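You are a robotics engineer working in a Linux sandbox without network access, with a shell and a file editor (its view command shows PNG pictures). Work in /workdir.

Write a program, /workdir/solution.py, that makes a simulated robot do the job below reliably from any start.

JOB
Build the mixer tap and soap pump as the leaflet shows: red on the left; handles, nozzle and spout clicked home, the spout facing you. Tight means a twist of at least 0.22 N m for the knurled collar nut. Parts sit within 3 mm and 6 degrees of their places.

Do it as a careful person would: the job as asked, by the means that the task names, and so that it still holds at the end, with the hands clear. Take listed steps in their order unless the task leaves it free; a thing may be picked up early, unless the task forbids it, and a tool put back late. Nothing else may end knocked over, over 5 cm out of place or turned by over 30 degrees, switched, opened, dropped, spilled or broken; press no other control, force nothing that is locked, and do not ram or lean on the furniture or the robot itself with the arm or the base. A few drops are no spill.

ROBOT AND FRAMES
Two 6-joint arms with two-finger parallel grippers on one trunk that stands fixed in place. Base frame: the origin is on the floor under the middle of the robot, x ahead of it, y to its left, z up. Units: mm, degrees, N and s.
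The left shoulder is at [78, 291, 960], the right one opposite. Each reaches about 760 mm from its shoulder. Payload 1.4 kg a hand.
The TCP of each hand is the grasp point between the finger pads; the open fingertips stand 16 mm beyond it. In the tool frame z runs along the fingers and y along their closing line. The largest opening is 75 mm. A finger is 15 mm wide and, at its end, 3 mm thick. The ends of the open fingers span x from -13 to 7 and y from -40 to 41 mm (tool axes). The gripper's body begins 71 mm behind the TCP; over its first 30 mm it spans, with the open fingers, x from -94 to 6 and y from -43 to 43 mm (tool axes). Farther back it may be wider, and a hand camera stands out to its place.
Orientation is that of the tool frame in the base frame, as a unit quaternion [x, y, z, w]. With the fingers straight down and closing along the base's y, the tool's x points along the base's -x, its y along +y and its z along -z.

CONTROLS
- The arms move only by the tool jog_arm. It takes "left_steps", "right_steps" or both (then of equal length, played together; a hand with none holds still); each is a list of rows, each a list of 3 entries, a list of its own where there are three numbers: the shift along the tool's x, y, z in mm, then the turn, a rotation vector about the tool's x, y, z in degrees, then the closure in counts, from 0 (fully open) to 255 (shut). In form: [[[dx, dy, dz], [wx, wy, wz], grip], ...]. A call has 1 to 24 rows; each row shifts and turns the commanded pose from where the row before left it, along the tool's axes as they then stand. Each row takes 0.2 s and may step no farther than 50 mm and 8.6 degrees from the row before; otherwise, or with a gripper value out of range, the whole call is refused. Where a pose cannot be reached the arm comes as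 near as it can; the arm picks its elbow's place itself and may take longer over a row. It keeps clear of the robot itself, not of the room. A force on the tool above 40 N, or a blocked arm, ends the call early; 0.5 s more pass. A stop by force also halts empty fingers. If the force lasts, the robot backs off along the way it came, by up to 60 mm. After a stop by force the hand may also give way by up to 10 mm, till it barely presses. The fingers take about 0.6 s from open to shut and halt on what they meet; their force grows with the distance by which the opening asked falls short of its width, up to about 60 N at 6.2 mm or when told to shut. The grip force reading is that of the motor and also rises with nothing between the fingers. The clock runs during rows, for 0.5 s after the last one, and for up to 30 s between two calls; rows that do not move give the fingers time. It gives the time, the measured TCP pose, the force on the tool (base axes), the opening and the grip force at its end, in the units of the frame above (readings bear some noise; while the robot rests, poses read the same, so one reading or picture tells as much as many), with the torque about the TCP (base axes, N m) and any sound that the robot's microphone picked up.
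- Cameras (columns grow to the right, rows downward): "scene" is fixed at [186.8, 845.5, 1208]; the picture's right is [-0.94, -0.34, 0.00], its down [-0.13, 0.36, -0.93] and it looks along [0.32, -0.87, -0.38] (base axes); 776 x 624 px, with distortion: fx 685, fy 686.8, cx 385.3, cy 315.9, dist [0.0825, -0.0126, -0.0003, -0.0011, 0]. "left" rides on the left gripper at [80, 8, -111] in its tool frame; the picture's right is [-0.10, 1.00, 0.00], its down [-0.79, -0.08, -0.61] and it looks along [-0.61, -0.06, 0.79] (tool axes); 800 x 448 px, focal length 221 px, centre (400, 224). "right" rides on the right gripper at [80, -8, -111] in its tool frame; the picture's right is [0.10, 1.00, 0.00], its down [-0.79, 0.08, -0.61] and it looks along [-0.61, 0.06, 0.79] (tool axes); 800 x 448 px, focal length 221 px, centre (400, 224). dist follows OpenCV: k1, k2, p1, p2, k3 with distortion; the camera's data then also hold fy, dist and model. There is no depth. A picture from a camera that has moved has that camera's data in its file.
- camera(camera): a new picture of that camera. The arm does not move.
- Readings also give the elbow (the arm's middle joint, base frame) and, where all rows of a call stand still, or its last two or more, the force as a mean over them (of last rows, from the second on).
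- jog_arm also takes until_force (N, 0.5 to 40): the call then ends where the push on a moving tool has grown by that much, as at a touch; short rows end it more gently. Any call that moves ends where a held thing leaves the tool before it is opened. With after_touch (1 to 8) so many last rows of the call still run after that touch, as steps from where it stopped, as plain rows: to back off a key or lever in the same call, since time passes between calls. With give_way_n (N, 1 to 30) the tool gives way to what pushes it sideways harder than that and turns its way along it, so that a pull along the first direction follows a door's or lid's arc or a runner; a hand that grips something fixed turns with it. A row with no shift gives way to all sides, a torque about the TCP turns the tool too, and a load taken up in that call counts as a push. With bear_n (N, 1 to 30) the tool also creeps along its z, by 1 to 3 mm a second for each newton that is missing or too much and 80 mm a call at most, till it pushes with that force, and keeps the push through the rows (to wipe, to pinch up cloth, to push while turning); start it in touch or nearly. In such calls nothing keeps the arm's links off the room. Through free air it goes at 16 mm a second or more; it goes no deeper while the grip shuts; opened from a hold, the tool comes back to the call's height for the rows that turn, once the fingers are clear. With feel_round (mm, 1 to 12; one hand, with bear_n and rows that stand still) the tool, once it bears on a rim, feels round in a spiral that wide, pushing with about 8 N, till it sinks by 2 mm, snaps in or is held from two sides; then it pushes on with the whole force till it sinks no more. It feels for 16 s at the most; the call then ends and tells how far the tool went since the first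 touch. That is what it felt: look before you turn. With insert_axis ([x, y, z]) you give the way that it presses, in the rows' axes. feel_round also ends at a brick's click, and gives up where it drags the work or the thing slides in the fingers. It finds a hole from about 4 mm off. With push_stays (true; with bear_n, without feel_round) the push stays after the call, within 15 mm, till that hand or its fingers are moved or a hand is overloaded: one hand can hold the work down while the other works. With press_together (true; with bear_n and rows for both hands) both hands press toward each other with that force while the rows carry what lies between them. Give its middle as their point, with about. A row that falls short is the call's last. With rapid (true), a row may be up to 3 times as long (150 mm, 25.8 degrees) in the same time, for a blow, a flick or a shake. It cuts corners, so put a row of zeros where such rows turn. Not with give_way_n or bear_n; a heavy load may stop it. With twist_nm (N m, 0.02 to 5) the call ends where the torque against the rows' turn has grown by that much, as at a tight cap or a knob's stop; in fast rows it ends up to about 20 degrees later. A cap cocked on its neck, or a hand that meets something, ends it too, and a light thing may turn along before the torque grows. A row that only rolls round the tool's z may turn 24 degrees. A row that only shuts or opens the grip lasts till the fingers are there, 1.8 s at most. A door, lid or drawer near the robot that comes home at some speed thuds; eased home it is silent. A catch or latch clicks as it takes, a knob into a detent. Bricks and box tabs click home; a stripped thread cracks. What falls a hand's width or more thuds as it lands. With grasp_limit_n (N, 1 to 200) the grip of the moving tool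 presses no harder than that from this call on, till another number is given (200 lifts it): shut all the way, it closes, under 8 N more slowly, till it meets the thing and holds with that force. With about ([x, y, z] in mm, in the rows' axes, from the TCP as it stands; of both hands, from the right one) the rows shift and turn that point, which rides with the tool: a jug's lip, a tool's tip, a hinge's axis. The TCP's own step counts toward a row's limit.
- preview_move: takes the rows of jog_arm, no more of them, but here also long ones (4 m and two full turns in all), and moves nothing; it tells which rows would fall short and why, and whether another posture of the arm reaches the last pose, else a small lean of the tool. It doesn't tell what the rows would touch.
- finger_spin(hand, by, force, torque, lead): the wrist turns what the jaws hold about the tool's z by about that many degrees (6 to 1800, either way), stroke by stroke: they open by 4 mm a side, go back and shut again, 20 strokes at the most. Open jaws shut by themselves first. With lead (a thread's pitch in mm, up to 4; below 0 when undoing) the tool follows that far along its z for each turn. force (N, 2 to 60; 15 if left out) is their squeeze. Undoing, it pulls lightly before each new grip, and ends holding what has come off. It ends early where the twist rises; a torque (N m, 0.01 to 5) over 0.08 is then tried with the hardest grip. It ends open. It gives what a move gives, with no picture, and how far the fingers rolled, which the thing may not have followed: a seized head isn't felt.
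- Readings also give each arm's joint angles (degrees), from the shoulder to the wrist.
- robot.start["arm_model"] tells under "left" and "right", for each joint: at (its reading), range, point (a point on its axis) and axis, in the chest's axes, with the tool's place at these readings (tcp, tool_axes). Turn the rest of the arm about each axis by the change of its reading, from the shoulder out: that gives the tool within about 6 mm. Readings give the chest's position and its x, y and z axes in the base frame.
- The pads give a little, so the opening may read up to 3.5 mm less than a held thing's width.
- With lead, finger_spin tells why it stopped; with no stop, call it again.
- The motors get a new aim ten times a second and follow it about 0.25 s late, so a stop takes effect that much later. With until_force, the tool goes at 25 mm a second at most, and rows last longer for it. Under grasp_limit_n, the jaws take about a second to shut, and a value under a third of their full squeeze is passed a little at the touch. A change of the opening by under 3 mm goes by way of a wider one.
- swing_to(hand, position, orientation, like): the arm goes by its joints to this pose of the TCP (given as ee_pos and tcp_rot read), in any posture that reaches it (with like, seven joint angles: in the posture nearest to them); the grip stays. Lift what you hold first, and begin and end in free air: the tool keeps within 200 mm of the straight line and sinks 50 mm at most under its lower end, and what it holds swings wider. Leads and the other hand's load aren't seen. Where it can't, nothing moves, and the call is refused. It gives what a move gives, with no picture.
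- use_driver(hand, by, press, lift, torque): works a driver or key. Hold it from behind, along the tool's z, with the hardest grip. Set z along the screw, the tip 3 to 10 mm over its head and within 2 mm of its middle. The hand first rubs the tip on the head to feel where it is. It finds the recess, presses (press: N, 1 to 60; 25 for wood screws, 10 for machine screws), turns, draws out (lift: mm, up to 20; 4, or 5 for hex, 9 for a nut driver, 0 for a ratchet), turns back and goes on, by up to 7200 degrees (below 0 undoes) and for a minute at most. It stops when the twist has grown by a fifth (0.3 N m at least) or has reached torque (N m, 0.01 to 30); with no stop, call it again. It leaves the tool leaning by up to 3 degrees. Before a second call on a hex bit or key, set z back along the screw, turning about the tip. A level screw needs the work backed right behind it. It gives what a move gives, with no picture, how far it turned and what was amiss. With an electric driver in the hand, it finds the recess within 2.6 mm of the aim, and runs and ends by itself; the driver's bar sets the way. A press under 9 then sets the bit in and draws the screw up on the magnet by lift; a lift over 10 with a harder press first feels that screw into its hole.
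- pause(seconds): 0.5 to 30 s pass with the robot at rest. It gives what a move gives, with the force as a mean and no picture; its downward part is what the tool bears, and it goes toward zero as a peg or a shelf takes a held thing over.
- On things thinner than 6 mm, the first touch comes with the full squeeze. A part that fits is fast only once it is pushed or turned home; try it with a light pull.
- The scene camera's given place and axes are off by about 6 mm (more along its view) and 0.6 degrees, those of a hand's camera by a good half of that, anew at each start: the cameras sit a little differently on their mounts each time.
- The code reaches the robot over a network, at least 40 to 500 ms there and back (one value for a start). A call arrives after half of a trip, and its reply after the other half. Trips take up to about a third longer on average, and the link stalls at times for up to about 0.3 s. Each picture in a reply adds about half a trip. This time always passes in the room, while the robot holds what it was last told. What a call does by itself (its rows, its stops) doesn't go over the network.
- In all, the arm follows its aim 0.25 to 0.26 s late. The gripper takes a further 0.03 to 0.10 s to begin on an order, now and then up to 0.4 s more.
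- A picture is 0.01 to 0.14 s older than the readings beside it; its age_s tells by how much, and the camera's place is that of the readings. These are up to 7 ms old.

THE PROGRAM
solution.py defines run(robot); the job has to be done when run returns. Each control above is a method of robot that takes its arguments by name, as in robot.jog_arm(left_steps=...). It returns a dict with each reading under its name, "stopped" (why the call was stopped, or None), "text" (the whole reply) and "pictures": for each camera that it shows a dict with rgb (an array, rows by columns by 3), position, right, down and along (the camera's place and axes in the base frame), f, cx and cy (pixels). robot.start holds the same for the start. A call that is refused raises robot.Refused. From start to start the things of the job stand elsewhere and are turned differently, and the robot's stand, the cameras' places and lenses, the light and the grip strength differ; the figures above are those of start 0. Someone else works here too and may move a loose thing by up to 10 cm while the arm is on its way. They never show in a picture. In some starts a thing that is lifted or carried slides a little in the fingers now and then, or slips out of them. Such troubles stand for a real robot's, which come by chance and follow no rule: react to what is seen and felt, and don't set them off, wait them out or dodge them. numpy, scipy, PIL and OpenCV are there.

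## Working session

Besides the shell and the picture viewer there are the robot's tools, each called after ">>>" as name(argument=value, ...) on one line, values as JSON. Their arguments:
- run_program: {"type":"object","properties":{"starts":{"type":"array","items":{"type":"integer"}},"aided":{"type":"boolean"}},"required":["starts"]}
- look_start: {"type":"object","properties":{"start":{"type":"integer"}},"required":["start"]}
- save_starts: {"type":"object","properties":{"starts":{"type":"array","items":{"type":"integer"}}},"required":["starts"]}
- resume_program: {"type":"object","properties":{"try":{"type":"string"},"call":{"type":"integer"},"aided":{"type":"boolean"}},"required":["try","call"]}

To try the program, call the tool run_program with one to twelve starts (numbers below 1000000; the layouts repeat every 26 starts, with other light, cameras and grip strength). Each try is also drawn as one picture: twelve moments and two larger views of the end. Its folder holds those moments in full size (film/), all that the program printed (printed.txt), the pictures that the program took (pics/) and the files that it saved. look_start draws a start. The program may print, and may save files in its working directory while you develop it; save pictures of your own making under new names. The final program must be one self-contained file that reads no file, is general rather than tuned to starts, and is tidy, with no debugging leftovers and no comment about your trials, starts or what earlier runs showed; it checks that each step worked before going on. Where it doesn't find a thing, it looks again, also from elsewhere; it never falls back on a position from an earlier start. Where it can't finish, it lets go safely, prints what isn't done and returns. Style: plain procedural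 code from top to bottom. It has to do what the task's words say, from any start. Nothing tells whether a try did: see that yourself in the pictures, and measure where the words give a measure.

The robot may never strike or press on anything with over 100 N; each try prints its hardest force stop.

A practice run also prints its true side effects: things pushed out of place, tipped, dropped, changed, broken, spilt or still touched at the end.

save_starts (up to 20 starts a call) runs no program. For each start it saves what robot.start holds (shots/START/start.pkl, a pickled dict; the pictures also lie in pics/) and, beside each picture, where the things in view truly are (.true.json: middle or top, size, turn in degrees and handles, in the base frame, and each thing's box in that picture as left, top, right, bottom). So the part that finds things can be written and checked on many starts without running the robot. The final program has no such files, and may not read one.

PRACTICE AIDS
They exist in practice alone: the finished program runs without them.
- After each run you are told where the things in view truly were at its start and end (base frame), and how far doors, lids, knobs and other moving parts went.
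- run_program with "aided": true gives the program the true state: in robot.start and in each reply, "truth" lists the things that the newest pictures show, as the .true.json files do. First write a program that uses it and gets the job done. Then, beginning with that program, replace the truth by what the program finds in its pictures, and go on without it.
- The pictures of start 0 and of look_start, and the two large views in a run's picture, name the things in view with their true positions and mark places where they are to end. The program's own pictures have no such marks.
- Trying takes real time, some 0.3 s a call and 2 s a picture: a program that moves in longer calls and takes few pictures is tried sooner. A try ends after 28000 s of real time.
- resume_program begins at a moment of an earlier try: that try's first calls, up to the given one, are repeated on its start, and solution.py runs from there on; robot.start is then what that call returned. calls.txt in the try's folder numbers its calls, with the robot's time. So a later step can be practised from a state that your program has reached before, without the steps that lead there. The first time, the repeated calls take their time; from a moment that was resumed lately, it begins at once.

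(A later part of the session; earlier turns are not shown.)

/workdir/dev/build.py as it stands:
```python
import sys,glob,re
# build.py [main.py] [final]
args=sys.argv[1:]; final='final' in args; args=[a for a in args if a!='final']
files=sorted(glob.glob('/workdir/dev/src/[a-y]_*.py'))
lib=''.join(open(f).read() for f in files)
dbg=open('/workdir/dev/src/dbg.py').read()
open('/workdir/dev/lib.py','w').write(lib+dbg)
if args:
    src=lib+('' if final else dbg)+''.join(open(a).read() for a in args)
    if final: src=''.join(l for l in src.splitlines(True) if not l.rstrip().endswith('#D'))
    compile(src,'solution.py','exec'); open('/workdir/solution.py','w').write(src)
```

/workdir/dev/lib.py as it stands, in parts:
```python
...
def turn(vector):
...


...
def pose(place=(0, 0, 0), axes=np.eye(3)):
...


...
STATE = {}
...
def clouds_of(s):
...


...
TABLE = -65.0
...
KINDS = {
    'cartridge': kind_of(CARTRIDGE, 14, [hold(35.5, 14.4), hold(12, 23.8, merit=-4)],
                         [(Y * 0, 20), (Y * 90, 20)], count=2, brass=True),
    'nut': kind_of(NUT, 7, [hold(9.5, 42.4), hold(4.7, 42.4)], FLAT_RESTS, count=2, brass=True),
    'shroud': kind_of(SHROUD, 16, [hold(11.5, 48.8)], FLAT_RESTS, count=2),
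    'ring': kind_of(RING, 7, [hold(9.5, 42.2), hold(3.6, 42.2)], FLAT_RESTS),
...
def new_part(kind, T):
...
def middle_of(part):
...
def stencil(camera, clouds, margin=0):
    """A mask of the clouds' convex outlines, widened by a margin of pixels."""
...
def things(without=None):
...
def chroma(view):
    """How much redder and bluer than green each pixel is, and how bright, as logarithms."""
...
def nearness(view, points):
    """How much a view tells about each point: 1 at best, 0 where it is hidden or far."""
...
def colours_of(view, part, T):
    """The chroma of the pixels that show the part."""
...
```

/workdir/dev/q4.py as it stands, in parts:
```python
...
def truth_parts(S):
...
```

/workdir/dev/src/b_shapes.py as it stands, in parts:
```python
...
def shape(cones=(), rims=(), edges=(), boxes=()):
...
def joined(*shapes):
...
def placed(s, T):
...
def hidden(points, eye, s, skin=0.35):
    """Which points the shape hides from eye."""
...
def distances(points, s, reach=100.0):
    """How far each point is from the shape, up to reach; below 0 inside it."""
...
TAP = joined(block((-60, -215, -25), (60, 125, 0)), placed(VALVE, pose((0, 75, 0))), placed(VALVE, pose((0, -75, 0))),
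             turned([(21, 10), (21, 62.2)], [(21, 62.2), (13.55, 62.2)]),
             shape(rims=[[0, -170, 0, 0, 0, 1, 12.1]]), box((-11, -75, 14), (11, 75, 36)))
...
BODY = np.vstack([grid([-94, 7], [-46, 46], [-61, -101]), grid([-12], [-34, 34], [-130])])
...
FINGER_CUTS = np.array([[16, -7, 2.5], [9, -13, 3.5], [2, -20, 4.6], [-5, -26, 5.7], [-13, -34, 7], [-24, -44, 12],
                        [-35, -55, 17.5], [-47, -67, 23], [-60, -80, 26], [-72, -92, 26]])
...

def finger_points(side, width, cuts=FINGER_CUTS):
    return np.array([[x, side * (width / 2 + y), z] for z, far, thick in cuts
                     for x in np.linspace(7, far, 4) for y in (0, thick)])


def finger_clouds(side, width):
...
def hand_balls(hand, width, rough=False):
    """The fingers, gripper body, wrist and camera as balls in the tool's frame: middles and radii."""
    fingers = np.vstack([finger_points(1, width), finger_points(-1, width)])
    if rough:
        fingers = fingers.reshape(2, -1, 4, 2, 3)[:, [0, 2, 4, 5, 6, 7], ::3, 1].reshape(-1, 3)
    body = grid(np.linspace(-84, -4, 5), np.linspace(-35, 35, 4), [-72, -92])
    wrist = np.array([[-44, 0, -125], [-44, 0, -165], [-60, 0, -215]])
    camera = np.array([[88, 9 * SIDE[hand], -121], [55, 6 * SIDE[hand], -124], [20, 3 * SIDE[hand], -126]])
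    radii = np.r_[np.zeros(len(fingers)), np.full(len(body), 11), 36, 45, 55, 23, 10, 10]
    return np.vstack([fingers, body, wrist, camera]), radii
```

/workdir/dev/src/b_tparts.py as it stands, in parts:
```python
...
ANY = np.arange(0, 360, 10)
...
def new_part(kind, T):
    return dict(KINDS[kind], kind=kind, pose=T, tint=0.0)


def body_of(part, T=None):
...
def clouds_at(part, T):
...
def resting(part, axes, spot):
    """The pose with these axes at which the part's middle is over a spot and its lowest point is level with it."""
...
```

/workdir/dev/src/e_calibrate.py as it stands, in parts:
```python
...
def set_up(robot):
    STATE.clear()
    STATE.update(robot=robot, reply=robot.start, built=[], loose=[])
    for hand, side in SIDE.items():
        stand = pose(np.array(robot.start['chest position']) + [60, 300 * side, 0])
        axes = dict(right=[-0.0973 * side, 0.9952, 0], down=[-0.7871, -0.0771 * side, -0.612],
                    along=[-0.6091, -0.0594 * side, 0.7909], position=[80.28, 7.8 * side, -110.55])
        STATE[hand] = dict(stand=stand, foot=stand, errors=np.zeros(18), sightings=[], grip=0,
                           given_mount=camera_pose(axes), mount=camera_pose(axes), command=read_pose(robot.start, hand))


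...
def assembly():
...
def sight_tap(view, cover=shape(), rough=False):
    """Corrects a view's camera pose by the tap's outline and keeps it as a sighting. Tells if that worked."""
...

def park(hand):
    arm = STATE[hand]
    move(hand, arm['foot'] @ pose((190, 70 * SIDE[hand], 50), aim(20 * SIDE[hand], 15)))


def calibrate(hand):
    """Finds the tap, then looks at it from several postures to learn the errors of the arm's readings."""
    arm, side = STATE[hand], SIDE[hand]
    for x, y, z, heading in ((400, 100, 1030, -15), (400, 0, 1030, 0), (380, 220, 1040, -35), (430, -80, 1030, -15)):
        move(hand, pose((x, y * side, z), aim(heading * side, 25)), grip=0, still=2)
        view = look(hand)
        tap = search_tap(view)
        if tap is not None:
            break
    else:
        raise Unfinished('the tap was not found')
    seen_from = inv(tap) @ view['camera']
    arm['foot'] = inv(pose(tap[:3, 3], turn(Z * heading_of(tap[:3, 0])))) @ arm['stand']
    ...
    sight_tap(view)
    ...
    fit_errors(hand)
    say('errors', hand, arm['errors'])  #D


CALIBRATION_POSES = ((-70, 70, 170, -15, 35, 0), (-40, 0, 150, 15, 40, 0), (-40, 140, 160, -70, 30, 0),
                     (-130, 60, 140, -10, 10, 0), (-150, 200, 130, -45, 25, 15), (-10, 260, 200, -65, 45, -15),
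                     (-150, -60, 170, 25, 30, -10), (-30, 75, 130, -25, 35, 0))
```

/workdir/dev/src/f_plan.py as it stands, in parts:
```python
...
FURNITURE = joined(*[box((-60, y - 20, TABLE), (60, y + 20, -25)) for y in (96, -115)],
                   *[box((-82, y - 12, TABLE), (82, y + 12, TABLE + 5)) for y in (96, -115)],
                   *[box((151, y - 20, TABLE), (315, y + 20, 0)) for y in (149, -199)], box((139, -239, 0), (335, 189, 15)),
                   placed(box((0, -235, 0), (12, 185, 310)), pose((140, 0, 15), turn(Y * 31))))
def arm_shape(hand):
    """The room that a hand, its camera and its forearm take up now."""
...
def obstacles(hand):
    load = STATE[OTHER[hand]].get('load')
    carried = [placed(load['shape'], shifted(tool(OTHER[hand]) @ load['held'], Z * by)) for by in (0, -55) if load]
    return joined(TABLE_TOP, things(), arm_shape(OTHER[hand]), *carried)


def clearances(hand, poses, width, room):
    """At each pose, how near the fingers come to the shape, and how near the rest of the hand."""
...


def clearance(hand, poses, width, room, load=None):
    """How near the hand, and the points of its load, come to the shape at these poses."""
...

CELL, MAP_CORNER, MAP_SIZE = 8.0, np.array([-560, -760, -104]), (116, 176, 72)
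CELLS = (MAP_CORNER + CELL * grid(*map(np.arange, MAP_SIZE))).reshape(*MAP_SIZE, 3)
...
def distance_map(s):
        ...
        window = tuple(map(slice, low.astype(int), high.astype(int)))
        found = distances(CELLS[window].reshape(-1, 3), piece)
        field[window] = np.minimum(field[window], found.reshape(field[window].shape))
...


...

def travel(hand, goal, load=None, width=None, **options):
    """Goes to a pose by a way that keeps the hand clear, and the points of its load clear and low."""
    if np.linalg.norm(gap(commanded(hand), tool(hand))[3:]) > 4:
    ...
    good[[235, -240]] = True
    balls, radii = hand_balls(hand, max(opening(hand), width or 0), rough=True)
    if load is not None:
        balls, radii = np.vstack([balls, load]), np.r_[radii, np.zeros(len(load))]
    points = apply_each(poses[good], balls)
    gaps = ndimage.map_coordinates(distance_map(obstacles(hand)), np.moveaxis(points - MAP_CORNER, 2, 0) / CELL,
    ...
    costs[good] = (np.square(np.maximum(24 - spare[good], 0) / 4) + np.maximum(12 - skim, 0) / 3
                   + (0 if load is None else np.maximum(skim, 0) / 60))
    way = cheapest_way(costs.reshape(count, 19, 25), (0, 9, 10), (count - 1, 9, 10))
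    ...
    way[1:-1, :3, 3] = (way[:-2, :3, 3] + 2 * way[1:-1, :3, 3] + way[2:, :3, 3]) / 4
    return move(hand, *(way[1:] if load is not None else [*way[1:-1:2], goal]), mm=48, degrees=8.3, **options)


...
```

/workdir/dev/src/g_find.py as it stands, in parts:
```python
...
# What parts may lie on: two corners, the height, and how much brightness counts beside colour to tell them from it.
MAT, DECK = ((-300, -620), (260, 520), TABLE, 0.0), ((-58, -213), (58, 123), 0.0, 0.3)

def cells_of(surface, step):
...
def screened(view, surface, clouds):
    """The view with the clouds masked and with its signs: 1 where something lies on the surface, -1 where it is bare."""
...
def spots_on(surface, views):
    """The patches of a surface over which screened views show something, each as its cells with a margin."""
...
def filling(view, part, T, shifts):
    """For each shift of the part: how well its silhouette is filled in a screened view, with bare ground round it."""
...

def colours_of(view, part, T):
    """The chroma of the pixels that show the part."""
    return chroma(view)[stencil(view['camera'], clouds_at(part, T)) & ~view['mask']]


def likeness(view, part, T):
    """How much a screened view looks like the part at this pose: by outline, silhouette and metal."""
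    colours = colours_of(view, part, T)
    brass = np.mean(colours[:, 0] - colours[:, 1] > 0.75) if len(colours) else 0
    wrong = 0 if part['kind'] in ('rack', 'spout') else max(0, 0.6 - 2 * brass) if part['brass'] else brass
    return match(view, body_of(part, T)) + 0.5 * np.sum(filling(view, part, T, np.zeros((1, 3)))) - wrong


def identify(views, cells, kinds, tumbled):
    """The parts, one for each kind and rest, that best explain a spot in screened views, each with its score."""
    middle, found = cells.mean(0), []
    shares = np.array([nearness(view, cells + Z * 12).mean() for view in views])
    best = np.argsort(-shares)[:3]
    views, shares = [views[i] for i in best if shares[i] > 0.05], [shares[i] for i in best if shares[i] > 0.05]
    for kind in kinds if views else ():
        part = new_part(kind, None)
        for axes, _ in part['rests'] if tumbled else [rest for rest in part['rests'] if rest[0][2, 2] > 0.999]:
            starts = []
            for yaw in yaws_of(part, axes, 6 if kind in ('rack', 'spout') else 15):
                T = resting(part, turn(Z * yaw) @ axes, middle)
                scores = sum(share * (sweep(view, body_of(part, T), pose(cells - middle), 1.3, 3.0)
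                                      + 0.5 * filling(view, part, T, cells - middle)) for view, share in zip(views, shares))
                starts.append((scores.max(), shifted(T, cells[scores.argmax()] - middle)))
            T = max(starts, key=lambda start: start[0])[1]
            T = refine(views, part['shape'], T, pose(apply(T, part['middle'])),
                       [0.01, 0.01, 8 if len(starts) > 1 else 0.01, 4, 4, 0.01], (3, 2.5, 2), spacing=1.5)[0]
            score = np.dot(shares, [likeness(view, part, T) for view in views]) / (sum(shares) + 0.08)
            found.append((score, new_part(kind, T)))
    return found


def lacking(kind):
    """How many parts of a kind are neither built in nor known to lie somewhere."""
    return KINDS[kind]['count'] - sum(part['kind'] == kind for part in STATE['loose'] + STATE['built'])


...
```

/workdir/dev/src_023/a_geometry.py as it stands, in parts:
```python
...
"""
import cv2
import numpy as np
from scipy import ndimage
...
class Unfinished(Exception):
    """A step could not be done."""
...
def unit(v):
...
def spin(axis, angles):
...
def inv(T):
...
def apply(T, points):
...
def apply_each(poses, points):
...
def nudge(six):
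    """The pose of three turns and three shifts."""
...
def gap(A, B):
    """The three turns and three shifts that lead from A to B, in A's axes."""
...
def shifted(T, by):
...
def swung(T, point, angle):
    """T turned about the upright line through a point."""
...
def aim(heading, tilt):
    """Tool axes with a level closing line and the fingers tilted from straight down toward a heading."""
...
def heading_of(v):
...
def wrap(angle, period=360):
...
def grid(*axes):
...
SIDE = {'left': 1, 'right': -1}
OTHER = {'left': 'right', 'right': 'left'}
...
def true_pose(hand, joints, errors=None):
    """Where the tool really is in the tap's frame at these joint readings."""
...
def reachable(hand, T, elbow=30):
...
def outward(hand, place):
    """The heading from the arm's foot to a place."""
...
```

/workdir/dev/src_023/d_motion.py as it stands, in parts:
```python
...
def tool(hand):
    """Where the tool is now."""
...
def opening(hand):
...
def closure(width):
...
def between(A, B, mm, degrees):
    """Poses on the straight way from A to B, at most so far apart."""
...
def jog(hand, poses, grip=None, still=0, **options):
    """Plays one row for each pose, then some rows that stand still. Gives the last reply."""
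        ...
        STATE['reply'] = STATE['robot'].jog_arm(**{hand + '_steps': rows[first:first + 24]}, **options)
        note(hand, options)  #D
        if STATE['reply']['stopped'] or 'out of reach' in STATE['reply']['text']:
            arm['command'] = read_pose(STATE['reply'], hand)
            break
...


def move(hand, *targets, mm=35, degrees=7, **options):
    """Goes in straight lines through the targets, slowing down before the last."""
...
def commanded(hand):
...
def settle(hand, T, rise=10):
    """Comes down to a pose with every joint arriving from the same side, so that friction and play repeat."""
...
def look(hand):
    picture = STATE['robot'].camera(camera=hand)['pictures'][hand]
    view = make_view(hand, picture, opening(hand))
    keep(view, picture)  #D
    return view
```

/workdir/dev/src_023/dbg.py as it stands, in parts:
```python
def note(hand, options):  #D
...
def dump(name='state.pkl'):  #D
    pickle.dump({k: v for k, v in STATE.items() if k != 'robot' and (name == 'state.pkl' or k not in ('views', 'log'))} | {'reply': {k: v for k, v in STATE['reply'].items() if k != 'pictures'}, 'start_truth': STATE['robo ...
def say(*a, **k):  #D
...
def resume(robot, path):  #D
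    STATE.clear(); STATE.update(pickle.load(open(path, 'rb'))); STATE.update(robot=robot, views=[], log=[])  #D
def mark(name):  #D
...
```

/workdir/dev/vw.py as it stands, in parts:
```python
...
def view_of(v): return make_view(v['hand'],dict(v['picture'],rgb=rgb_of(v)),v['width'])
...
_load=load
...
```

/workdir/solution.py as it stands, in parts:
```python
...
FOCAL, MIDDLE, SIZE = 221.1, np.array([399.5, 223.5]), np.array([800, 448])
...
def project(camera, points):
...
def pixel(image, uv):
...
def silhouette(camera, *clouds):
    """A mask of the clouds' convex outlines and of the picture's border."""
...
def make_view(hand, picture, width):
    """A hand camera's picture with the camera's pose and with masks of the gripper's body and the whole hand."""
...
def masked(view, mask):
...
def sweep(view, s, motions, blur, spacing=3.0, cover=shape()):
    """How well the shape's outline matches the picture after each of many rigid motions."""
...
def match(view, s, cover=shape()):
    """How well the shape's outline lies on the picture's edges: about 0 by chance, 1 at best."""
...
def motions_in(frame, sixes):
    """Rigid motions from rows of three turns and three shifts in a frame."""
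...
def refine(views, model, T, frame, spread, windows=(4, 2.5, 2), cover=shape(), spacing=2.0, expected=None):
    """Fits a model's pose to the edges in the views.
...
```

```bash
cd /workdir/dev; sed -i 's/MAT, DECK = ((-300, -620), (260, 520), TABLE, 0.0)/MAT, DECK = ((-270, -555), (260, 430), TABLE, 0.0)/' src/g_find.py; python3 build.py; cat > q5.py <<'E'
import sys,time
from vw import *
import vw
for run in sys.argv[1:]:
    S=vw._load(run); STATE['built']=[]; O=np.array([540,15,795.])
    first=min(v['call'] for v in S['views'] if v['tag']=='after')
    seen={}
    for r in S['log']:
        for t in r.get('truth',[]):
            if 'centre' in t and r['call']>first and t['name'].split()[-1] in KINDS: seen[t['name'],tuple(t['centre'])]=t
    tp=[(k[0].split()[-1],np.array(t['centre'])-O,t.get('tilt'),t['yaw']) for k,t in seen.items()]
    R=pose((-101,-290,TABLE)); STATE['loose']=[new_part('rack',R),new_part('spout',R@pose(KINDS['spout']['berth'],turn(Z*-40)))]
    V=[view_of(v) for v in S['views'] if v['tag']=='after']
    clouds=clouds_of(things()); W=[screened(v,MAT,clouds) for v in V]; sp=spots_on(MAT,W)
    for cells in sp:
        m=cells.mean(0)
        for kind,c,tilt,yaw in tp:
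            if c[2]>-70 and np.linalg.norm((cells-c)[:,:2],axis=1).min()<10 and kind!='spout':
                t0=time.time(); f=sorted(identify(W,cells,[kind],True),key=lambda f:-f[0])
                print(run,len(cells),kind,c[:2],tilt,'|',' '.join('%.0f:%.2f'%(np.degrees(np.arccos(p['pose'][2,2])),s) for s,p in f),'|',f and (middle_of(f[0][1])-c)[:2].round(),round(time.time()-t0,1))
E
python3 q5.py 022_start4 022_start2 > o1.txt & python3 q5.py 022_start6 > o2.txt; wait; cat o1.txt o2.txt
```

```text
022_start4 276 handle [-225.  109.] 180 | 180:0.64 0:0.49 137:0.42 41:0.36 | [-1.  1.] 2.6
022_start4 300 flange [-204. -162.] 68 | 69:0.66 115:0.52 180:0.41 0:0.36 | [ 2. -3.] 1.5
022_start4 158 shroud [-191.  -60.] 90 | 90:0.52 180:0.46 0:0.28 | [1. 1.] 0.4
022_start4 452 nut [-163.   -9.] 180 | 180:1.10 0:1.08 90:0.41 | [-1.  0.] 0.6
022_start4 452 nozzle [-123.  -52.] 90 | 90:0.68 180:0.56 90:0.45 0:0.43 | [-13.  19.] 2.7
022_start4 294 handle [-132. -151.] 0 | 0:0.84 41:0.49 180:0.46 137:0.32 | [-0. -1.] 1.5
022_start4 230 cartridge [-118.   96.] 90 | 90:0.94 0:0.54 | [-7. -7.] 0.5
022_start4 152 nut [-125. -239.] 90 | 90:0.52 180:0.40 0:0.38 | [-2.  2.] 0.4
022_start4 265 cartridge [-90.  23.] 90 | 90:0.66 0:0.28 | [-4. 10.] 0.6
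022_start4 144 pump [ -36. -148.] 82 | 82:0.77 | [ 8. -1.] 0.4
022_start4 269 bush [ -17. -224.] 180 | 180:0.72 80:0.49 0:0.38 | [ 1. -1.] 0.7
022_start2 690 bush [-143. -140.] 0 | 0:1.10 180:0.60 80:0.54 | [ 1. -1.] 1.8
022_start2 690 ring [-187. -135.] 0 | 0:0.89 180:0.79 90:0.50 | [ 0. -1.] 1.4
022_start2 690 pump [-219. -155.] 81 | 82:0.56 | [-5.  0.] 1.3
022_start2 508 nut [-195.  -72.] 0 | 0:1.18 180:0.95 90:0.39 | [ 1. -0.] 1.3
022_start2 508 handle [-151.  -45.] 0 | 0:0.90 180:0.54 41:0.36 137:0.29 | [ 1. -0.] 3.1
022_start2 199 cartridge [-192.   17.] 90 | 90:0.83 0:0.38 | [6. 7.] 0.5
022_start2 289 flange [-181. -222.] 115 | 115:0.64 68:0.45 180:0.42 0:0.41 | [-3. -3.] 0.9
022_start2 490 cartridge [-147.  109.] 0 | 0:0.93 90:0.52 | [1. 2.] 0.7
022_start2 490 shroud [-132.   63.] 0 | 0:0.81 180:0.66 90:0.49 | [-0. -0.] 0.8
022_start2 303 nut [-115.    4.] 0 | 0:1.29 180:1.07 90:0.52 | [ 0. -0.] 0.5
022_start2 269 nozzle [  59. -386.] 0 | 0:0.59 180:0.50 90:0.33 90:0.33 | [-24.   0.] 1.5
022_start6 343 flange [-241. -228.] 115 | 115:0.53 68:0.39 0:0.31 180:0.28 | [ 2. -2.] 2.1
022_start6 288 handle [-230.    7.] 21 | 0:0.57 180:0.42 41:0.39 137:0.39 | [-2.  3.] 2.2
022_start6 288 nozzle [-242.  -25.] 180 | 180:0.61 0:0.47 90:0.41 90:0.37 | [20.  7.] 2.3
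022_start6 311 shroud [-179.  -75.] 180 | 180:1.08 0:0.85 90:0.54 | [-1. -0.] 1.0
022_start6 252 pump [-164. -245.] 82 | 82:0.47 | [ 3. -1.] 0.7
022_start6 317 shroud [-176.   47.] 180 | 180:0.99 0:0.72 90:0.42 | [-0.  1.] 1.0
022_start6 213 cartridge [-149.  -27.] 90 | 90:0.66 0:0.44 | [-4.  9.] 0.6
022_start6 544 cartridge [-76. 151.] 90 | 90:0.95 0:0.57 | [-9. -4.] 1.2
022_start6 544 handle [-135.  129.] 0 | 0:0.86 180:0.52 41:0.46 137:0.27 | [-1.  1.] 2.7
022_start6 325 nut [-78.  39.] 0 | 0:1.16 180:1.09 90:0.65 | [0. 1.] 0.8
022_start6 212 bush [ -74. -164.] 180 | 180:1.01 0:0.54 80:0.51 | [-1. -1.] 0.6
```

```bash
cd /workdir/dev; cat > q6.py <<'E'
import sys,time
from vw import *
from q4 import truth_parts
import vw
ims=[]; rows={}
for run in ['021_start%d'%i for i in (2,4,5,6,7,8,10,11,12,13)]:
    S=vw._load(run); STATE['loose']=[]; STATE['built']=[]; tp=truth_parts(S)
    V=[view_of(v) for v in S['views'] if v['tag']=='survey' and v['hand']=='left']
    clouds=clouds_of(things()); W=[screened(v,MAT,clouds) for v in V]
    for kind,col,c,yaw in tp:
        if kind in('cartridge','handle'):
            p=new_part(kind,pose((*c[:2],TABLE),turn(Z*yaw))); out=[]
            for v in W:
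                if nearness(v,middle_of(p))>0.2:
                    mat=np.median(chroma(v)[v['signs']<-0.9][::20],0)[:2]
                    C=colours_of(v,p,p['pose'])[:,:2]-mat+[-0.12,-0.24]
                    red=np.mean((C[:,0]>0.3)&(C[:,0]+C[:,1]>0.25)); blue=np.mean((C[:,1]>0.15)&(C[:,1]-C[:,0]>0.35))
                    out.append('%3.0f/%-3.0f'%(red*1000,blue*1000))
            rows.setdefault((kind,col),[]).append(run[9:].ljust(3)+' '.join(out))
for k,r in rows.items(): print(k); print('\n'.join(r))
E
python3 q6.py
```

```text
('cartridge', 'red')
2   68/0  
4   34/0  
5   32/0    46/0  
6   72/0  
7   38/0    99/0   108/0  
8    9/0    14/0    83/0  
10  42/0    57/0  
11   0/0    86/0  
12  10/0  
13  45/0  
('cartridge', 'blue')
2    9/36    0/119
4    3/15    4/62    1/100
5   25/3    12/105   0/77 
6   26/2     2/63    0/65 
7   13/78    0/122
8   12/8     4/99    1/77 
10   3/33    4/98    0/46 
11  18/4  
12   9/20    0/103
13   0/7     2/96    0/84 
('handle', 'red')
2   87/0    76/0  
4    0/0    57/0  
5    0/0    52/0  
6    6/0    65/0  
7    0/0    79/0  
8    0/0    46/0  
10  48/0    99/0    87/0  
11  45/0    82/0  
12   0/0    76/0  
13  91/0    89/0  
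('handle', 'blue')
2    0/0  
4    0/28    0/65    0/29    0/34 
5    0/41    0/0  
6    0/0     0/64    0/39 
7    0/41    0/83    0/40    0/59 
8  
10   0/2     0/70    0/25    0/43 
11   0/36    0/63    0/41 
12   0/0     0/80    0/59 
13   0/47    0/84    0/39    0/51 
```

```bash
cd /workdir/dev; for r in 5 2; do grep -A200 "MARK seated" ../runs/021_start$r/log.txt | grep -E "TWIST|TRUTH kn|^  [0-9]" | head -$([ $r = 5 ] && echo 66 || echo 18) | awk '/TWIST/{t=$NF} /^  [0-9]/{l=$0} /TRUTH/{match(l,/h-?[0-9]+/); h=substr(l,RSTART,RLENGTH); match(l,/w [0-9.]+ [0-9.]+/); print t, h, substr(l,RSTART,RLENGTH), $(NF-3), $(NF-2),$(NF-1),$NF}'; done; grep -A8 "MARK red_cartridge " ../runs/021_start4/log.txt | cut -c1-150; grep -A6 "BASE 38" ../runs/021_start4/log.txt | cut -c1-150
```

```text
0.21 h53 w 41.2 57.9 yaw -157.0 [52. 66.]
0.24 h50 w 41.2 57.4 yaw -159.0 [52. 66.]
0.47 h47 w 41.2 57.1 yaw -162.0 [52. 66.]
0.44 h45 w 41.4 57.8 yaw -163.0 [52. 66.]
0.46 h42 w 41.4 57.0 yaw -164.0 [52. 66.]
0.28 h38 w 40.6 55.6 yaw -164.0 [52. 66.]
0.08 h34 w 40.5 53.3 yaw -164.0 [52. 66.]
0.26 h32 w 39.7 51.3 yaw -164.0 [52. 66.]
0.52 h30 w 39.7 50.8 yaw -164.0 [52. 66.]
0.57 h28 w 40.0 50.5 yaw -166.0 [52. 66.]
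0.77 h26 w 40.2 51.0 yaw -168.0 [52. 66.]
0.78 h23 w 40.2 51.1 yaw -171.0 [52. 66.]
0.96 h21 w 40.0 51.9 yaw -172.0 [52. 66.]
0.97 h18 w 40.1 52.7 yaw -173.0 [52. 66.]
1.02 h15 w 40.6 55.0 yaw -174.0 [52. 66.]
0.8 h11 w 41.1 56.7 yaw -174.0 [52. 66.]
0.78 h8 w 41.1 57.2 yaw -174.0 [52. 66.]
0.55 h3 w 41.0 55.8 yaw -175.0 [52. 66.]
0.41 h0 w 41.0 55.7 yaw -175.0 [52. 66.]
0.17 h-4 w 40.7 53.5 yaw -175.0 [52. 66.]
0.11 h-8 w 40.2 51.6 yaw -175.0 [52. 66.]
0.45 h-9 w 40.1 51.0 yaw -175.0 [52. 66.]
0.12 h1 w 39.7 50.5 yaw -133.0 [52. 66.]
0.23 h-2 w 39.7 50.5 yaw -135.0 [52. 66.]
0.36 h-4 w 39.7 50.8 yaw -138.0 [52. 66.]
0.46 h-7 w 39.7 51.0 yaw -141.0 [52. 66.]
0.65 h-9 w 40.1 50.7 yaw -143.0 [52. 66.]
MARK red_cartridge 78
  79 l 157.7 [ -3.9  78.  105.4] h-30 t31.6 lag [0.8 1.3 1.3] F [-2.24, 1.17, 0.72] M [0.01, 0.05, 0.02] w 12.8 56.4   
  80 l 159.8 [ -5.5  77.6 103. ] h-30 t31.7 lag [ 1.   0.  -0.7] F [-0.99, 0.21, 4.8] M [0.03, 0.02, -0.02] w 12.8 56.2   
  81 l 162.2 [-5.2 77.4 95.5] h-30 t31.6 lag [1.5 0.1 0.7] F [0.11, 0.13, -0.16] M [-0.01, -0.01, 0.0] w 12.8 55.8   
  82 l 164.2 [-4.9 77.  89.5] h-31 t31.6 lag [ 1.1 -0.1  1. ] F [-0.57, 0.61, -0.64] M [-0.02, 0.0, -0.02] w 12.8 56.4   
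  83 l 166.5 [-5.5 78.2 82.8] h-30 t31.5 lag [2.4 0.6 1. ] F [0.66, -0.37, 2.8] M [0.04, 0.02, 0.04] w 12.8 56.2   
  84 l 168.4 [-5.5 77.7 82.6] h-30 t31.6 lag [ 0.7  0.1 -1.1] F [-0.09, 0.49, 4.4] M [0.07, 0.07, -0.01] w 12.8 55.7   
  85 l 170.2 [-5.5 77.7 81.9] h-30 t31.7 lag [-0.3 -0.  -2.8] F [-0.75, 0.94, 7.65] M [0.11, 0.17, -0.01] w 12.8 56.4   
   BASE 38.0
   BASE 38.0
      TRUTH red tap cartridge [ 0. 75. 62.] tilt 2 yaw -90.0 [36. 88.]
  86 l 171.5 [-5.2 77.8 82.3] h-30 t31.7 lag [ 0.6  0.3 -0.9] F [-1.7, -0.2, 2.9] M [0.04, 0.07, 0.01] w 12.8 56.0   
  87 l 173.2 [-4.9 77.7 81.4] h-31 t31.9 lag [0.9 0.5 0. ] F [-1.14, 0.29, 1.41] M [0.02, 0.0, -0.01] w 26.5 0.1   
  88 l 175.4 [ -3.8  76.4 108.8] h-31 t32.0 lag [ 1.  -0.   3.1] F [-0.34, 0.22, -0.11] M [0.0, -0.05, 0.02] w 26.5 0.1   
      TRUTH red tap cartridge [ 1. 75. 61.] tilt 0 yaw -90.0 [36. 87.]
MARK red_cartridge_done 89
```

```bash
cd /workdir/dev; python3 - <<'E'
p='/workdir/dev/src/g_find.py'; s=open(p).read()
s=s[:s.index('def colours_of')]+'''def colours_of(view, part, T):
    """The chroma of the pixels that show the part."""
    return chroma(view)[stencil(view['camera'], clouds_at(part, T)) & ~view['mask']]


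def note_tint(view, part):
    """Keeps the clearest sign so far of the part's colour mark: above 0 for red, below 0 for blue."""
    colours = colours_of(view, part, part['pose'])
    if len(colours) > 150:
        red, blue = (colours[:, :2] - STATE[view['hand']]['cast']).T
        tint = np.mean((red > 0.3) & (red + blue > 0.25)) - 3 * np.mean((blue > 0.15) & (blue - red > 0.35))
        part['tint'] = max(part['tint'], tint, key=abs)


def note_cast(views):
    """Learns a camera's colour cast from the grey deck."""
    cells = grid([-45, 45], np.arange(-140, 121, 10), [0])
    greys = []
    for view in views:
        uv = project(view['camera'], cells)
        greys += list(pixel(chroma(view), uv)[~pixel(view['mask'], uv) & ~hidden(cells, view['camera'][:3, 3], TAP)])
    STATE[views[0]['hand']]['cast'] = np.median(greys, 0)[:2]


def likeness(view, part, T):
    """How much a screened view looks like the part at this pose: by outline, silhouette, underside and metal."""
    score = match(view, body_of(part, T)) + 0.5 * np.sum(filling(view, part, T, np.zeros((1, 3))))
    if T[2, 2] < -0.99:
        score += 0.3 * (match(view, placed(shape(rims=part['shape']['rims'][:1]), T)) - 0.35)
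    colours = colours_of(view, part, T)
    if len(colours) and part['kind'] not in ('rack', 'spout'):
        brass = np.mean(colours[:, 0] - colours[:, 1] > 0.75)
        score -= max(0, 0.6 - 2 * brass) if part['brass'] else brass
    return score


def best_views(views, points):
    """The three views that tell most about some points, and their shares."""
    shares = np.array([nearness(view, points).mean() for view in views])
    best = [i for i in np.argsort(-shares)[:3] if shares[i] > 0.05]
    return [views[i] for i in best], shares[best] / (shares[best].sum() + 0.08)


def identify(views, cells, kind, tumbled):
    """For each rest of a kind of part, the score and the part that best explain a spot in screened views."""
    middle, part, found = cells.mean(0), new_part(kind, None), []
    views, shares = best_views(views, cells + Z * 12)
    for axes in [axes for axes, _ in part['rests'] if views and (tumbled or axes[2, 2] > 0.999)]:
        starts = []
        for yaw in yaws_of(part, axes, 6 if kind in ('rack', 'spout') else 15):
            T = resting(part, turn(Z * yaw) @ axes, middle)
            scores = shares @ [sweep(view, body_of(part, T), pose(cells - middle), 1.3, 4.0)
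                               + 0.5 * filling(view, part, T, cells - middle) for view in views]
            starts.append((scores.max(), shifted(T, cells[scores.argmax()] - middle)))
        T = max(starts, key=lambda start: start[0])[1]
        T = refine(views, part['shape'], T, pose(apply(T, part['middle'])),
                   [0.01, 0.01, 8 if len(starts) > 1 else 0.01, 4, 4, 0.01], (3, 2.5, 2), spacing=1.5)[0]
        found.append((shares @ [likeness(view, part, T) for view in views], new_part(kind, T)))
    return found


def in_hole(views, kind, poses):
    """The score and the part that best fit the views among poses in a hole of the rack or of the tap."""
    part, cover = new_part(kind, poses[0]), joined(assembly(), *map(body_of, loose('rack')))
    top = np.vstack(clouds_at(part, poses[0]))[:, 2].max()
    views, shares = best_views(views, poses[0][:3, 3] * [1, 1, 0] + np.outer([top - 8, top], Z))
    shifts = pose(grid(*[np.arange(-3, 3.1, 1.5)] * 2, [0]))
    scores = [shares @ [sweep(view, body_of(part, T), shifts, 0.7, 3.0, cover).max() for view in views] for T in poses]
    return 1.5 * max(scores), dict(part, pose=poses[np.argmax(scores)], in_hole=True)


def loose(kind):
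    return [part for part in STATE['loose'] if part['kind'] == kind]


def lacking(kind):
    """How many parts of a kind are neither built in nor known to lie somewhere."""
    return KINDS[kind]['count'] - sum(part['kind'] == kind for part in STATE['loose'] + STATE['built'])


def forget(part, near):
    STATE['loose'] = [other for other in STATE['loose'] if other is not part]
    STATE['hint'] = near


def hunches(views, kinds, tumbled, seat):
    """What the views show where no known thing is: scores and parts, the best first."""
    clouds, found = clouds_of(things()), []
    rivals = [] if kinds == ['rack'] else {part['kind'] for part in STATE['loose'] if not part['in_hole']} - {'rack', *kinds}
    largest = 4000 if 'rack' in kinds or 'spout' in kinds and tumbled else 900
    for surface in (MAT, DECK) if tumbled else (MAT,):
        clear = [screened(view, surface, clouds) for view in views]
        for cells in spots_on(surface, clear):
            if (1500 if 'rack' in kinds else 0) < len(cells) < largest:
                wanted = sum([identify(clear, cells, kind, tumbled) for kind in kinds], [])
                if any(score > 0.33 for score, _ in wanted):
                    others = sum([identify(clear, cells, kind, False) for kind in sorted(rivals)], [])
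                    found.append(max(wanted + others, key=lambda hunch: hunch[0]))
                    say('   hunch', len(cells), middle_of(found[-1][1]), *['%s/%.0f %.2f' % (p['kind'], np.degrees(np.arccos(np.clip(p['pose'][2, 2], -1, 1))), s) for s, p in sorted(wanted + others, key=lambda f: -f[0])[:3]])  #D
    for kind in kinds:
        for rack in loose('rack') if KINDS[kind]['berth'] else ():
            yaws = yaws_of(KINDS[kind], np.eye(3), 4)
            found.append(in_hole(views, kind, rack['pose'] @ pose(KINDS[kind]['berth'], spin(Z, yaws))))
            say('   berth', kind, round(found[-1][0], 2), heading_of(found[-1][1]['pose'][:3, 0]))  #D
        if seat is not None:
            found.append(in_hole(views, kind, seat))
            say('   seat', kind, round(found[-1][0], 2), found[-1][1]['pose'][2, 3])  #D
    return sorted([hunch for hunch in found if hunch[0] > 0.33], key=lambda hunch: -hunch[0])


def look_at(point, views=()):
    """A picture of a point by the hand that gets the best sight of it, from another side than the views; or None."""
    room, options = things(), []
    earlier = np.array([-Z] + [unit(view['camera'][:3, 3] - point) for view in views if nearness(view, point) > 0.4])
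    around = point + np.vstack([grid([-14, 14], [-14, 14], [0]), Z * 8])
    for hand, side in SIDE.items():
        for off, tilt, far in grid([-85, -55, -28, 0, 28, 55, 85], [0, 15, 30, 45], [180, 220, 270, 340]):
            heading = outward(hand, point) + off
            axes, sight = aim(heading, tilt), aim(heading, tilt + 14)[:, 2]
            T = pose(point - far * sight - axes @ STATE[hand]['mount'][:3, 3], axes)
            novelty = min(np.degrees(np.arccos(min(1, np.max(earlier @ -sight)))), 30)
            if T[2, 3] > TABLE + 75 and reachable(hand, T, 36):
                options.append((novelty / 3 - far / 20 - tilt / 8 - abs(off) / 25 + side * point[1] / 80, hand, T))
    best = (-np.inf, None, None)
    for score, hand, T in sorted(options, key=lambda option: -option[0]):
        if score > best[0] and clearance(hand, [T], 75, room) > 28:
            score -= 14 * np.mean(hidden(around, (T @ STATE[hand]['mount'])[:3, 3], room))
            best = max(best, (score, hand, T), key=lambda option: option[0])
    _, hand, T = best
    if hand is None:
        return None
    go_home(OTHER[hand])
    travel(hand, T, width=75, grip=0, still=2)
    return look(hand)


def unseen_place(views, tried):
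    """The place on the table or the deck round which most is left to be seen, near the last hint; or None."""
    cells = np.vstack([cells_of(surface, 30)[1:].reshape(-1, 3) for surface in (MAT, DECK)]) + Z * 12
    cells, room = cells[(cells[:, 0] < 215) & (cells[:, 1] < 400)], things()
    cells = cells[~hidden(cells, Z * 1e5, room)]
    seen = sum(nearness(view, cells) * ~hidden(cells, view['camera'][:3, 3], room) for view in views)
    seen = seen + sum(np.linalg.norm(cells - point, axis=1) < 40 for point in tried)
    cells = cells[np.broadcast_to(seen, len(cells)) < 0.6]
    worth = 1 / (1 + np.sum((cells - STATE['hint'])[:, :2] ** 2, 1) / 100 ** 2)
    return cells[np.argmax(worth ** 0.5 * ((np.linalg.norm(cells[:, None] - cells, axis=2) < 100) @ worth))] if len(cells) else None


def search(kinds, views=(), tumbled=True, seat=None):
    """Looks round until no part of these kinds is lacking or everything has been seen. Gives the views."""
    views, tried = list(views), []
    for _ in range(40):
        kinds = [kind for kind in kinds if lacking(kind)]
        target, known = None, len(STATE['loose'])
        for score, part in hunches(views, kinds, tumbled, seat) if views and kinds else ():
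            middle = middle_of(part)
            looks = sum(np.linalg.norm((point - middle)[:2]) < 45 for point in tried)
            twins = [other for other in loose(part['kind']) if np.linalg.norm(middle_of(other) - middle) < 130]
            if part['kind'] not in kinds:
                if score > 0.7 and len(twins) == 1:
                    twins[0]['pose'] = part['pose']
            elif not lacking(part['kind']):
                continue
            elif score > ((1.0, 0.7, 0.42) if tumbled else (0.62, 0.5, 0.42))[min(looks, 2)] and (looks or not tumbled):
                STATE['loose'].append(part)
                for view in best_views(views, middle[None])[0] if part['count'] > 1 else ():
                    note_tint(view, part)
                say('FOUND', part['kind'], part['pose'][:3, 3], 'tilt %.0f yaw %.0f score %.2f tint %.2f' % (np.degrees(np.arccos(np.clip(part['pose'][2, 2], -1, 1))), heading_of(part['pose'][:3, 0]), score, part['tint']))  #D
            elif looks < 2 and target is None:
                target = middle
        if len(STATE['loose']) > known:
            continue
        target = unseen_place(views, tried) if target is None else target
        if not kinds or target is None:
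            break
        say('LOOK', kinds, target)  #D
        tried.append(target)
        views += filter(None, [look_at(target, views)])
    return views


def locate(view, part, span):
    """Fits the pose of a loose part near where it is thought to be. Forgets a part that is not there."""
    T, steps, frame = part['pose'], np.arange(-span, span + 0.1), pose(middle_of(part))
    fixed = [body_of(rack) for rack in loose('rack')] + [assembly(), FURNITURE]
    cover = joined(*fixed) if part['in_hole'] else joined(*fixed[-2:])
    yaws = np.arange(-12, 13, 3) if len(yaws_of(part, T, 15)) > 1 else [0]
    sixes = grid([0], [0], yaws, steps, steps, [0])
    scores = sweep(view, body_of(part), motions_in(frame, sixes), 1.0, 1.5, cover) - 0.002 * np.linalg.norm(sixes, axis=1)
    start = motions_in(frame, sixes[[scores.argmax()]])[0] @ T
    spread = [0.002, 0.002, 20 if len(yaws) > 1 else 0.002, 20, 20, 0.02]
    T = refine([view], part['shape'], start, frame, spread, (3, 2.5, 2, 2), cover, 1.0, expected=T)[0]
    score = match(view, body_of(part, T), cover)
    say('   locate', part['kind'], gap(frame, T @ inv(part['pose']) @ frame)[2:5], round(score, 2))  #D
    if score < 0.22:
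        forget(part, frame[:3, 3])
        raise Unfinished(f"the {part['kind']} was not where it had been")
    if part['count'] > 1:
        sighted = dict(part, pose=T)
        note_tint(view, sighted)
        part['tint'] = sighted['tint']
    return T
'''
open(p,'w').write(s)
p='/workdir/dev/src/b_tparts.py'; s=open(p).read()
s=s.replace("pose=T, tint=0.0)","pose=T, tint=0.0, in_hole=False)")
open(p,'w').write(s)
p='/workdir/dev/src/b_shapes.py'; s=open(p).read()
s=s.replace('''                     for x in np.linspace(7, far, 4) for y in (0, thick)])''','''                     for x in np.linspace(7, far, 4 if rough or z < -30 else (21 - int(far)) // 7) for y in (0, thick)])''')
s=s.replace("def finger_points(side, width, cuts=FINGER_CUTS):","def finger_points(side, width, cuts=FINGER_CUTS, rough=True):")
s=s.replace("[finger_points(1, width), finger_points(-1, width)]","[finger_points(side, width, rough=rough) for side in (1, -1)]")
open(p,'w').write(s)
p='/workdir/dev/src/d_motion.py'; s=open(p).read()
s=s.replace('''        note(hand, options)  #D
''','''        note(hand, options)  #D
        STATE['sounds'] += re.findall('snap|pop|crack', STATE['reply']['text'])
''')
s=s.replace('''    view = make_view(hand, picture, opening(hand))
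''','''    view = dict(make_view(hand, picture, opening(hand)), other_arm=clouds_of(arm_shape(OTHER[hand])))
''')
open(p,'w').write(s)
p='/workdir/dev/src/a_geometry.py'; s=open(p).read()
s=s.replace("import cv2\n","import re\n\nimport cv2\n")
open(p,'w').write(s)
p='/workdir/dev/src/e_calibrate.py'; s=open(p).read()
s=s.replace("built=[], loose=[])","built=[], loose=[], sounds=[], hint=np.zeros(3), grips={},\n                 chance=np.random.default_rng(0))").replace("sightings=[], grip=0,","sightings=[], grip=0, load=None,")
s=s.replace('''    """Finds the tap, then looks at it from several postures to learn the errors of the arm's readings."""''','''    """Finds the tap, then looks at it from several postures to learn the errors of the arm's readings. Gives the views."""''')
s=s.replace('''    say('errors', hand, arm['errors'])  #D
''','''    say('errors', hand, arm['errors'])  #D
    move(hand, shifted(commanded(hand), Z * 70 - X * 110))
    park(hand)
    return [dict(masked(view, silhouette(arm['mount'], BODY, *finger_clouds(1, 75), *finger_clouds(-1, 75))),
                 camera=true_pose(hand, view['joints']) @ arm['mount']) for view in views]
''')
s=s.replace('''def park(hand):
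    arm = STATE[hand]
    move(hand, arm['foot'] @ pose((190, 70 * SIDE[hand], 50), aim(20 * SIDE[hand], 15)))''','''def home(hand):
    return STATE[hand]['foot'] @ pose((190, 70 * SIDE[hand], 50), aim(20 * SIDE[hand], 15))''').replace("    park(hand)\n","    move(hand, home(hand))\n")
open(p,'w').write(s)
p='/workdir/dev/src/f_plan.py'; s=open(p).read()
s=s[:s.index('def clearances')]+'''def clearance(hand, poses, width, room, load=()):
    """How near the hand, and the points of its load, come to the shape at these poses."""
    balls, radii = hand_balls(hand, width)
    balls, radii = np.vstack([balls, *load]), np.r_[radii, np.zeros(len(load))]
    return np.min(distances(apply_each(np.array(poses), balls).reshape(-1, 3), room) - np.tile(radii, len(poses)))


'''+s[s.index('CELL, MAP_CORNER'):]
s=s.replace("load = STATE[OTHER[hand]].get('load')","load = STATE[OTHER[hand]]['load']")
s=s.replace("[placed(load['shape'], shifted(","[body_of(load, shifted(")
s=s.replace("distances(CELLS[window].reshape(-1, 3), piece)","distances(CELLS[window].reshape(-1, 3), piece)")
s=s.replace("def travel(hand, goal, load=None, width=None, **options):","def travel(hand, goal, width=0, **options):").replace('"""Goes to a pose by a way that keeps the hand clear, and the points of its load clear and low."""','"""Goes to a pose by a way that keeps the hand clear, and its load clear and low."""')
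s=s.replace('''    balls, radii = hand_balls(hand, max(opening(hand), width or 0), rough=True)
    if load is not None:
        balls, radii = np.vstack([balls, load]), np.r_[radii, np.zeros(len(load))]
''','''    load = load_points(hand)
    balls, radii = hand_balls(hand, max(opening(hand), width), rough=True)
    balls, radii = np.vstack([balls, *load]), np.r_[radii, np.zeros(len(load))]
''')
s=s.replace("(0 if load is None else np.maximum(skim, 0) / 60))","(np.maximum(skim, 0) / 60 if len(load) else 0))")
s=s[:s.index("    return move(hand, *(way[1:] if load is not None")]+'''    move(hand, *(way[1:] if len(load) else [*way[1:-1:2], goal]), mm=48, degrees=8.3, **options)
    if STATE['reply']['stopped'] or np.linalg.norm(gap(goal, commanded(hand))[3:]) > 15:
        raise Unfinished(f'the {hand} arm was stopped on its way')


def load_points(hand):
    """Points all over what a hand holds, in the tool's frame."""
    part = STATE[hand]['load']
    if part is None:
        return ()
    points = np.vstack(clouds_at(part, part['held']))
    return points[np.unique(np.round(points / 8), axis=0, return_index=True)[1]]


def loose_top():
    """The height that the parts on the table reach, wherever they may have been moved to."""
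    clouds = [cloud for part in STATE['loose'] if not part['in_hole'] and part['kind'] != 'rack'
              for cloud in clouds_at(part, part['pose']) if part['pose'][2, 3] < TABLE + 30]
    return max([TABLE + 25] + [cloud[:, 2].max() for cloud in clouds])


def go_home(hand):
    if np.linalg.norm(gap(home(hand), commanded(hand))[3:]) > 10:
        travel(hand, home(hand))


def watch(hand, point, tips):
    """Brings a hand's camera to where it best sees how far a point is from the other hand, with the tips in sight."""
    mount, room = STATE[hand]['mount'], obstacles(hand)
    ahead = turn(Z * heading_of(tool(OTHER[hand])[:3, 1])) @ -Y
    screen = joined(assembly(), arm_shape(OTHER[hand]))
    own = silhouette(mount, BODY, *finger_clouds(1, 0), *finger_clouds(-1, 0))
    landmarks = np.vstack([grid([-60, 60], np.linspace(-215, 125, 6), [0]), grid([-22, 22], [-75, 0, 75], [0, 30, 60])])
    options = []
    for around, far, climb, aside, tilt in grid(np.arange(37.5, 101, 12.5), [130, 160, 195, 235, 290, 350], [18, 28, 38],
                                                [0, 20, 35, 48], [20, 35, 50]):
        heading = heading_of(ahead) - SIDE[hand] * around
        eye = point - turn(Z * heading) @ turn(Y * climb) @ X * far
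        axes = aim(heading + SIDE[hand] * aside, tilt)
        T = pose(eye - axes @ mount[:3, 3], axes)
        uv = project(T @ mount, [point, point + ahead, point + Z * 30, point - Z * 30])
        seen = np.mean(~pixel(own, project(T @ mount, landmarks)))
        if np.all(np.abs(uv - MIDDLE) < MIDDLE - 45) and seen > 0.25:
            sharpness = abs(np.linalg.det([uv[1] - uv[0], unit(uv[2] - uv[0])]))
            whole = np.mean(~pixel(own, project(T @ mount, tips)))
            options.append((sharpness * (1 - climb / 120) * min(seen, 0.6) * (0.02 + whole ** 4), T))
    around = point + np.outer([-25, 0, 25], ahead)
    for score, T in sorted(options, key=lambda option: -option[0]):
        if (reachable(hand, T, elbow=36) and not pixel(own, project(T @ mount, around)).any()
                and not hidden(around, (T @ mount)[:3, 3], screen).any() and clearance(hand, [T], 0, room) > 30):
            say('   watch', round(score, 2), (T @ mount)[:3, 3])  #D
            return travel(hand, T, grip=255, still=2)
    raise Unfinished(f'the {hand} camera cannot get a side view')
'''
open(p,'w').write(s)
E
cat > src/h_grips.py <<'E'


# ---------------------------------------------------------------- choosing grips
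# The grips on a part are listed by hold, tilt and side. A table of values has -inf for those that will not do.

PAD, TILTS = np.array([0.5, 0, 14]), np.arange(-180, 180, 5)


def grips_of(part):
    """The tool's poses in the part's frame for all grips, and their values as far as the part itself goes."""
    if part['kind'] not in STATE['grips']:
        poses = np.array([pose(axes=spin(Z, ANY)) @ pose((h['ahead'], 0, h['height']), aim(0, TILTS))[:, None] @ pose(-PAD)
                          for h in part['holds']])
        values, step = np.full(poses.shape[:3], -np.inf), part['period'] // 10
        for i, h in enumerate(part['holds']):
            balls, radii = hand_balls('left', h['width'] + 5)
            for side in h['sides'][h['sides'] < part['period']] // 10:
                gaps = distances(apply_each(poses[i, :, side], balls).reshape(-1, 3), part['shape'], 65.0)
                free = np.all(gaps.reshape(len(TILTS), -1) - radii > np.where(radii > 0, 4, 1.5), 1)
                values[i, free, side::step] = h['merit']
        STATE['grips'][part['kind']] = poses, values
    return STATE['grips'][part['kind']]


def wide(h):
    return min(75, h['width'] + h['play'])


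def ease(hand, part, T, lift, among=True, margin=0.5):
    """How well the hand can work with each grip on the part at pose T, and a lift above it."""
    grips, values = grips_of(part)
    values, room = np.where(among, values, -np.inf), things(part)
    for h, grips_here, values_here in zip(part['holds'], grips, values):
        listed = values_here > -np.inf
        poses = T @ grips_here[listed]
        slope = np.degrees(np.arcsin(np.abs(poses[:, 2, 1]).clip(0, 1)))
        tilt = np.degrees(np.arctan2(-poses[:, 2, 0], -poses[:, 2, 2]))
        off = np.abs(wrap(heading_of(poses[:, :3, 1]) - 90 - outward(hand, poses[:, :3, 3])))
        value = np.where((slope < 22) & (np.abs(tilt - 12.5) < 59) & (off < 110),
                         -np.abs(tilt - 30) / 4 - off / 15 - slope / 2, -np.inf)
        for up in (0, lift):
            if np.any(value > -np.inf):
                value[value > -np.inf] += np.where(reachable(hand, shifted(poses[value > -np.inf], Z * up), 33), 0, -np.inf)
        for up, rough in ((30, True), (3, False)):
            if np.any(value > -np.inf):
                balls, radii = hand_balls(hand, wide(h), rough)
                points = apply_each(poses[value > -np.inf], balls)
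                gaps = distances(points.reshape(-1, 3) + Z * up, room, 65.0).reshape(len(points), -1) - radii
                over = points[..., 2] - radii - TABLE
                fingers = gaps[:, radii == 0].min(1)
                rest = np.minimum(gaps, over)[:, radii > 0].min(1)
                free = (fingers > margin) & (rest > 4) & (over[:, radii == 0].min(1) > 1)
                value[value > -np.inf] += np.where(free, np.minimum(fingers, 8) / 2 + np.minimum(rest, 20) / 4, -np.inf)
        values_here[listed] += value
    return values


def folded(part, values):
    """For each grip, the best value among the grips that the part's symmetry makes alike."""
    step = part['period'] // 10
    return np.tile(values.reshape(*values.shape[:2], -1, step).max(2), 36 // step)


def best_grip(part, starts, ends, T):
    """The grip that is best in both hands' tables for two poses: value, hand, grip and the part's second pose."""
    totals = {hand: starts[hand] + folded(part, ends[hand]) for hand in SIDE}
    hand = max(SIDE, key=lambda h: totals[h].max())
    grip = np.unravel_index(totals[hand].argmax(), totals[hand].shape)
    turns = np.arange(0, 360, part['period'])
    by = turns[np.argmax(ends[hand][grip[:2]][(grip[2] + turns // 10) % 36])]
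    return totals[hand].max(), hand, grip, T @ pose(axes=turn(Z * by))


def free_spots(part):
    """Some places on the table in front of the deck, those with the most room first."""
    spots = grid(np.arange(-195, -109, 21), np.arange(-200, 251, 25), [TABLE])
    values = np.minimum(distances(spots + Z * 10, things(part)), 90) - np.abs(spots[:, 1]) / 10 - np.abs(spots[:, 0] + 160) / 10
    for _ in range(9):
        spot = spots[values.argmax()]
        values[np.linalg.norm(spots - spot, axis=1) < 55] = -np.inf
        yield spot


def stopovers(part):
    """Batches of places at which to let go of the part, with the poses that it then falls into; upright ones first."""
    if part['in_hole'] and part['kind'] == 'spout':
        yield [[(T, T) for T in part['pose'] @ pose(axes=spin(Z, np.arange(-150, 151, 10)))]]
    spots = list(free_spots(part))
    for axes, slack in part['rests']:
        for lean in [lean for lean in (0, 10, 20, 30, 40, 60, 75, 85) if lean <= slack]:
            ways = [Y] if not lean else [Y, -Y, X, -X] if part['period'] == 360 else [Y, -Y] if axes[2, 2] < 0.999 else [Y]
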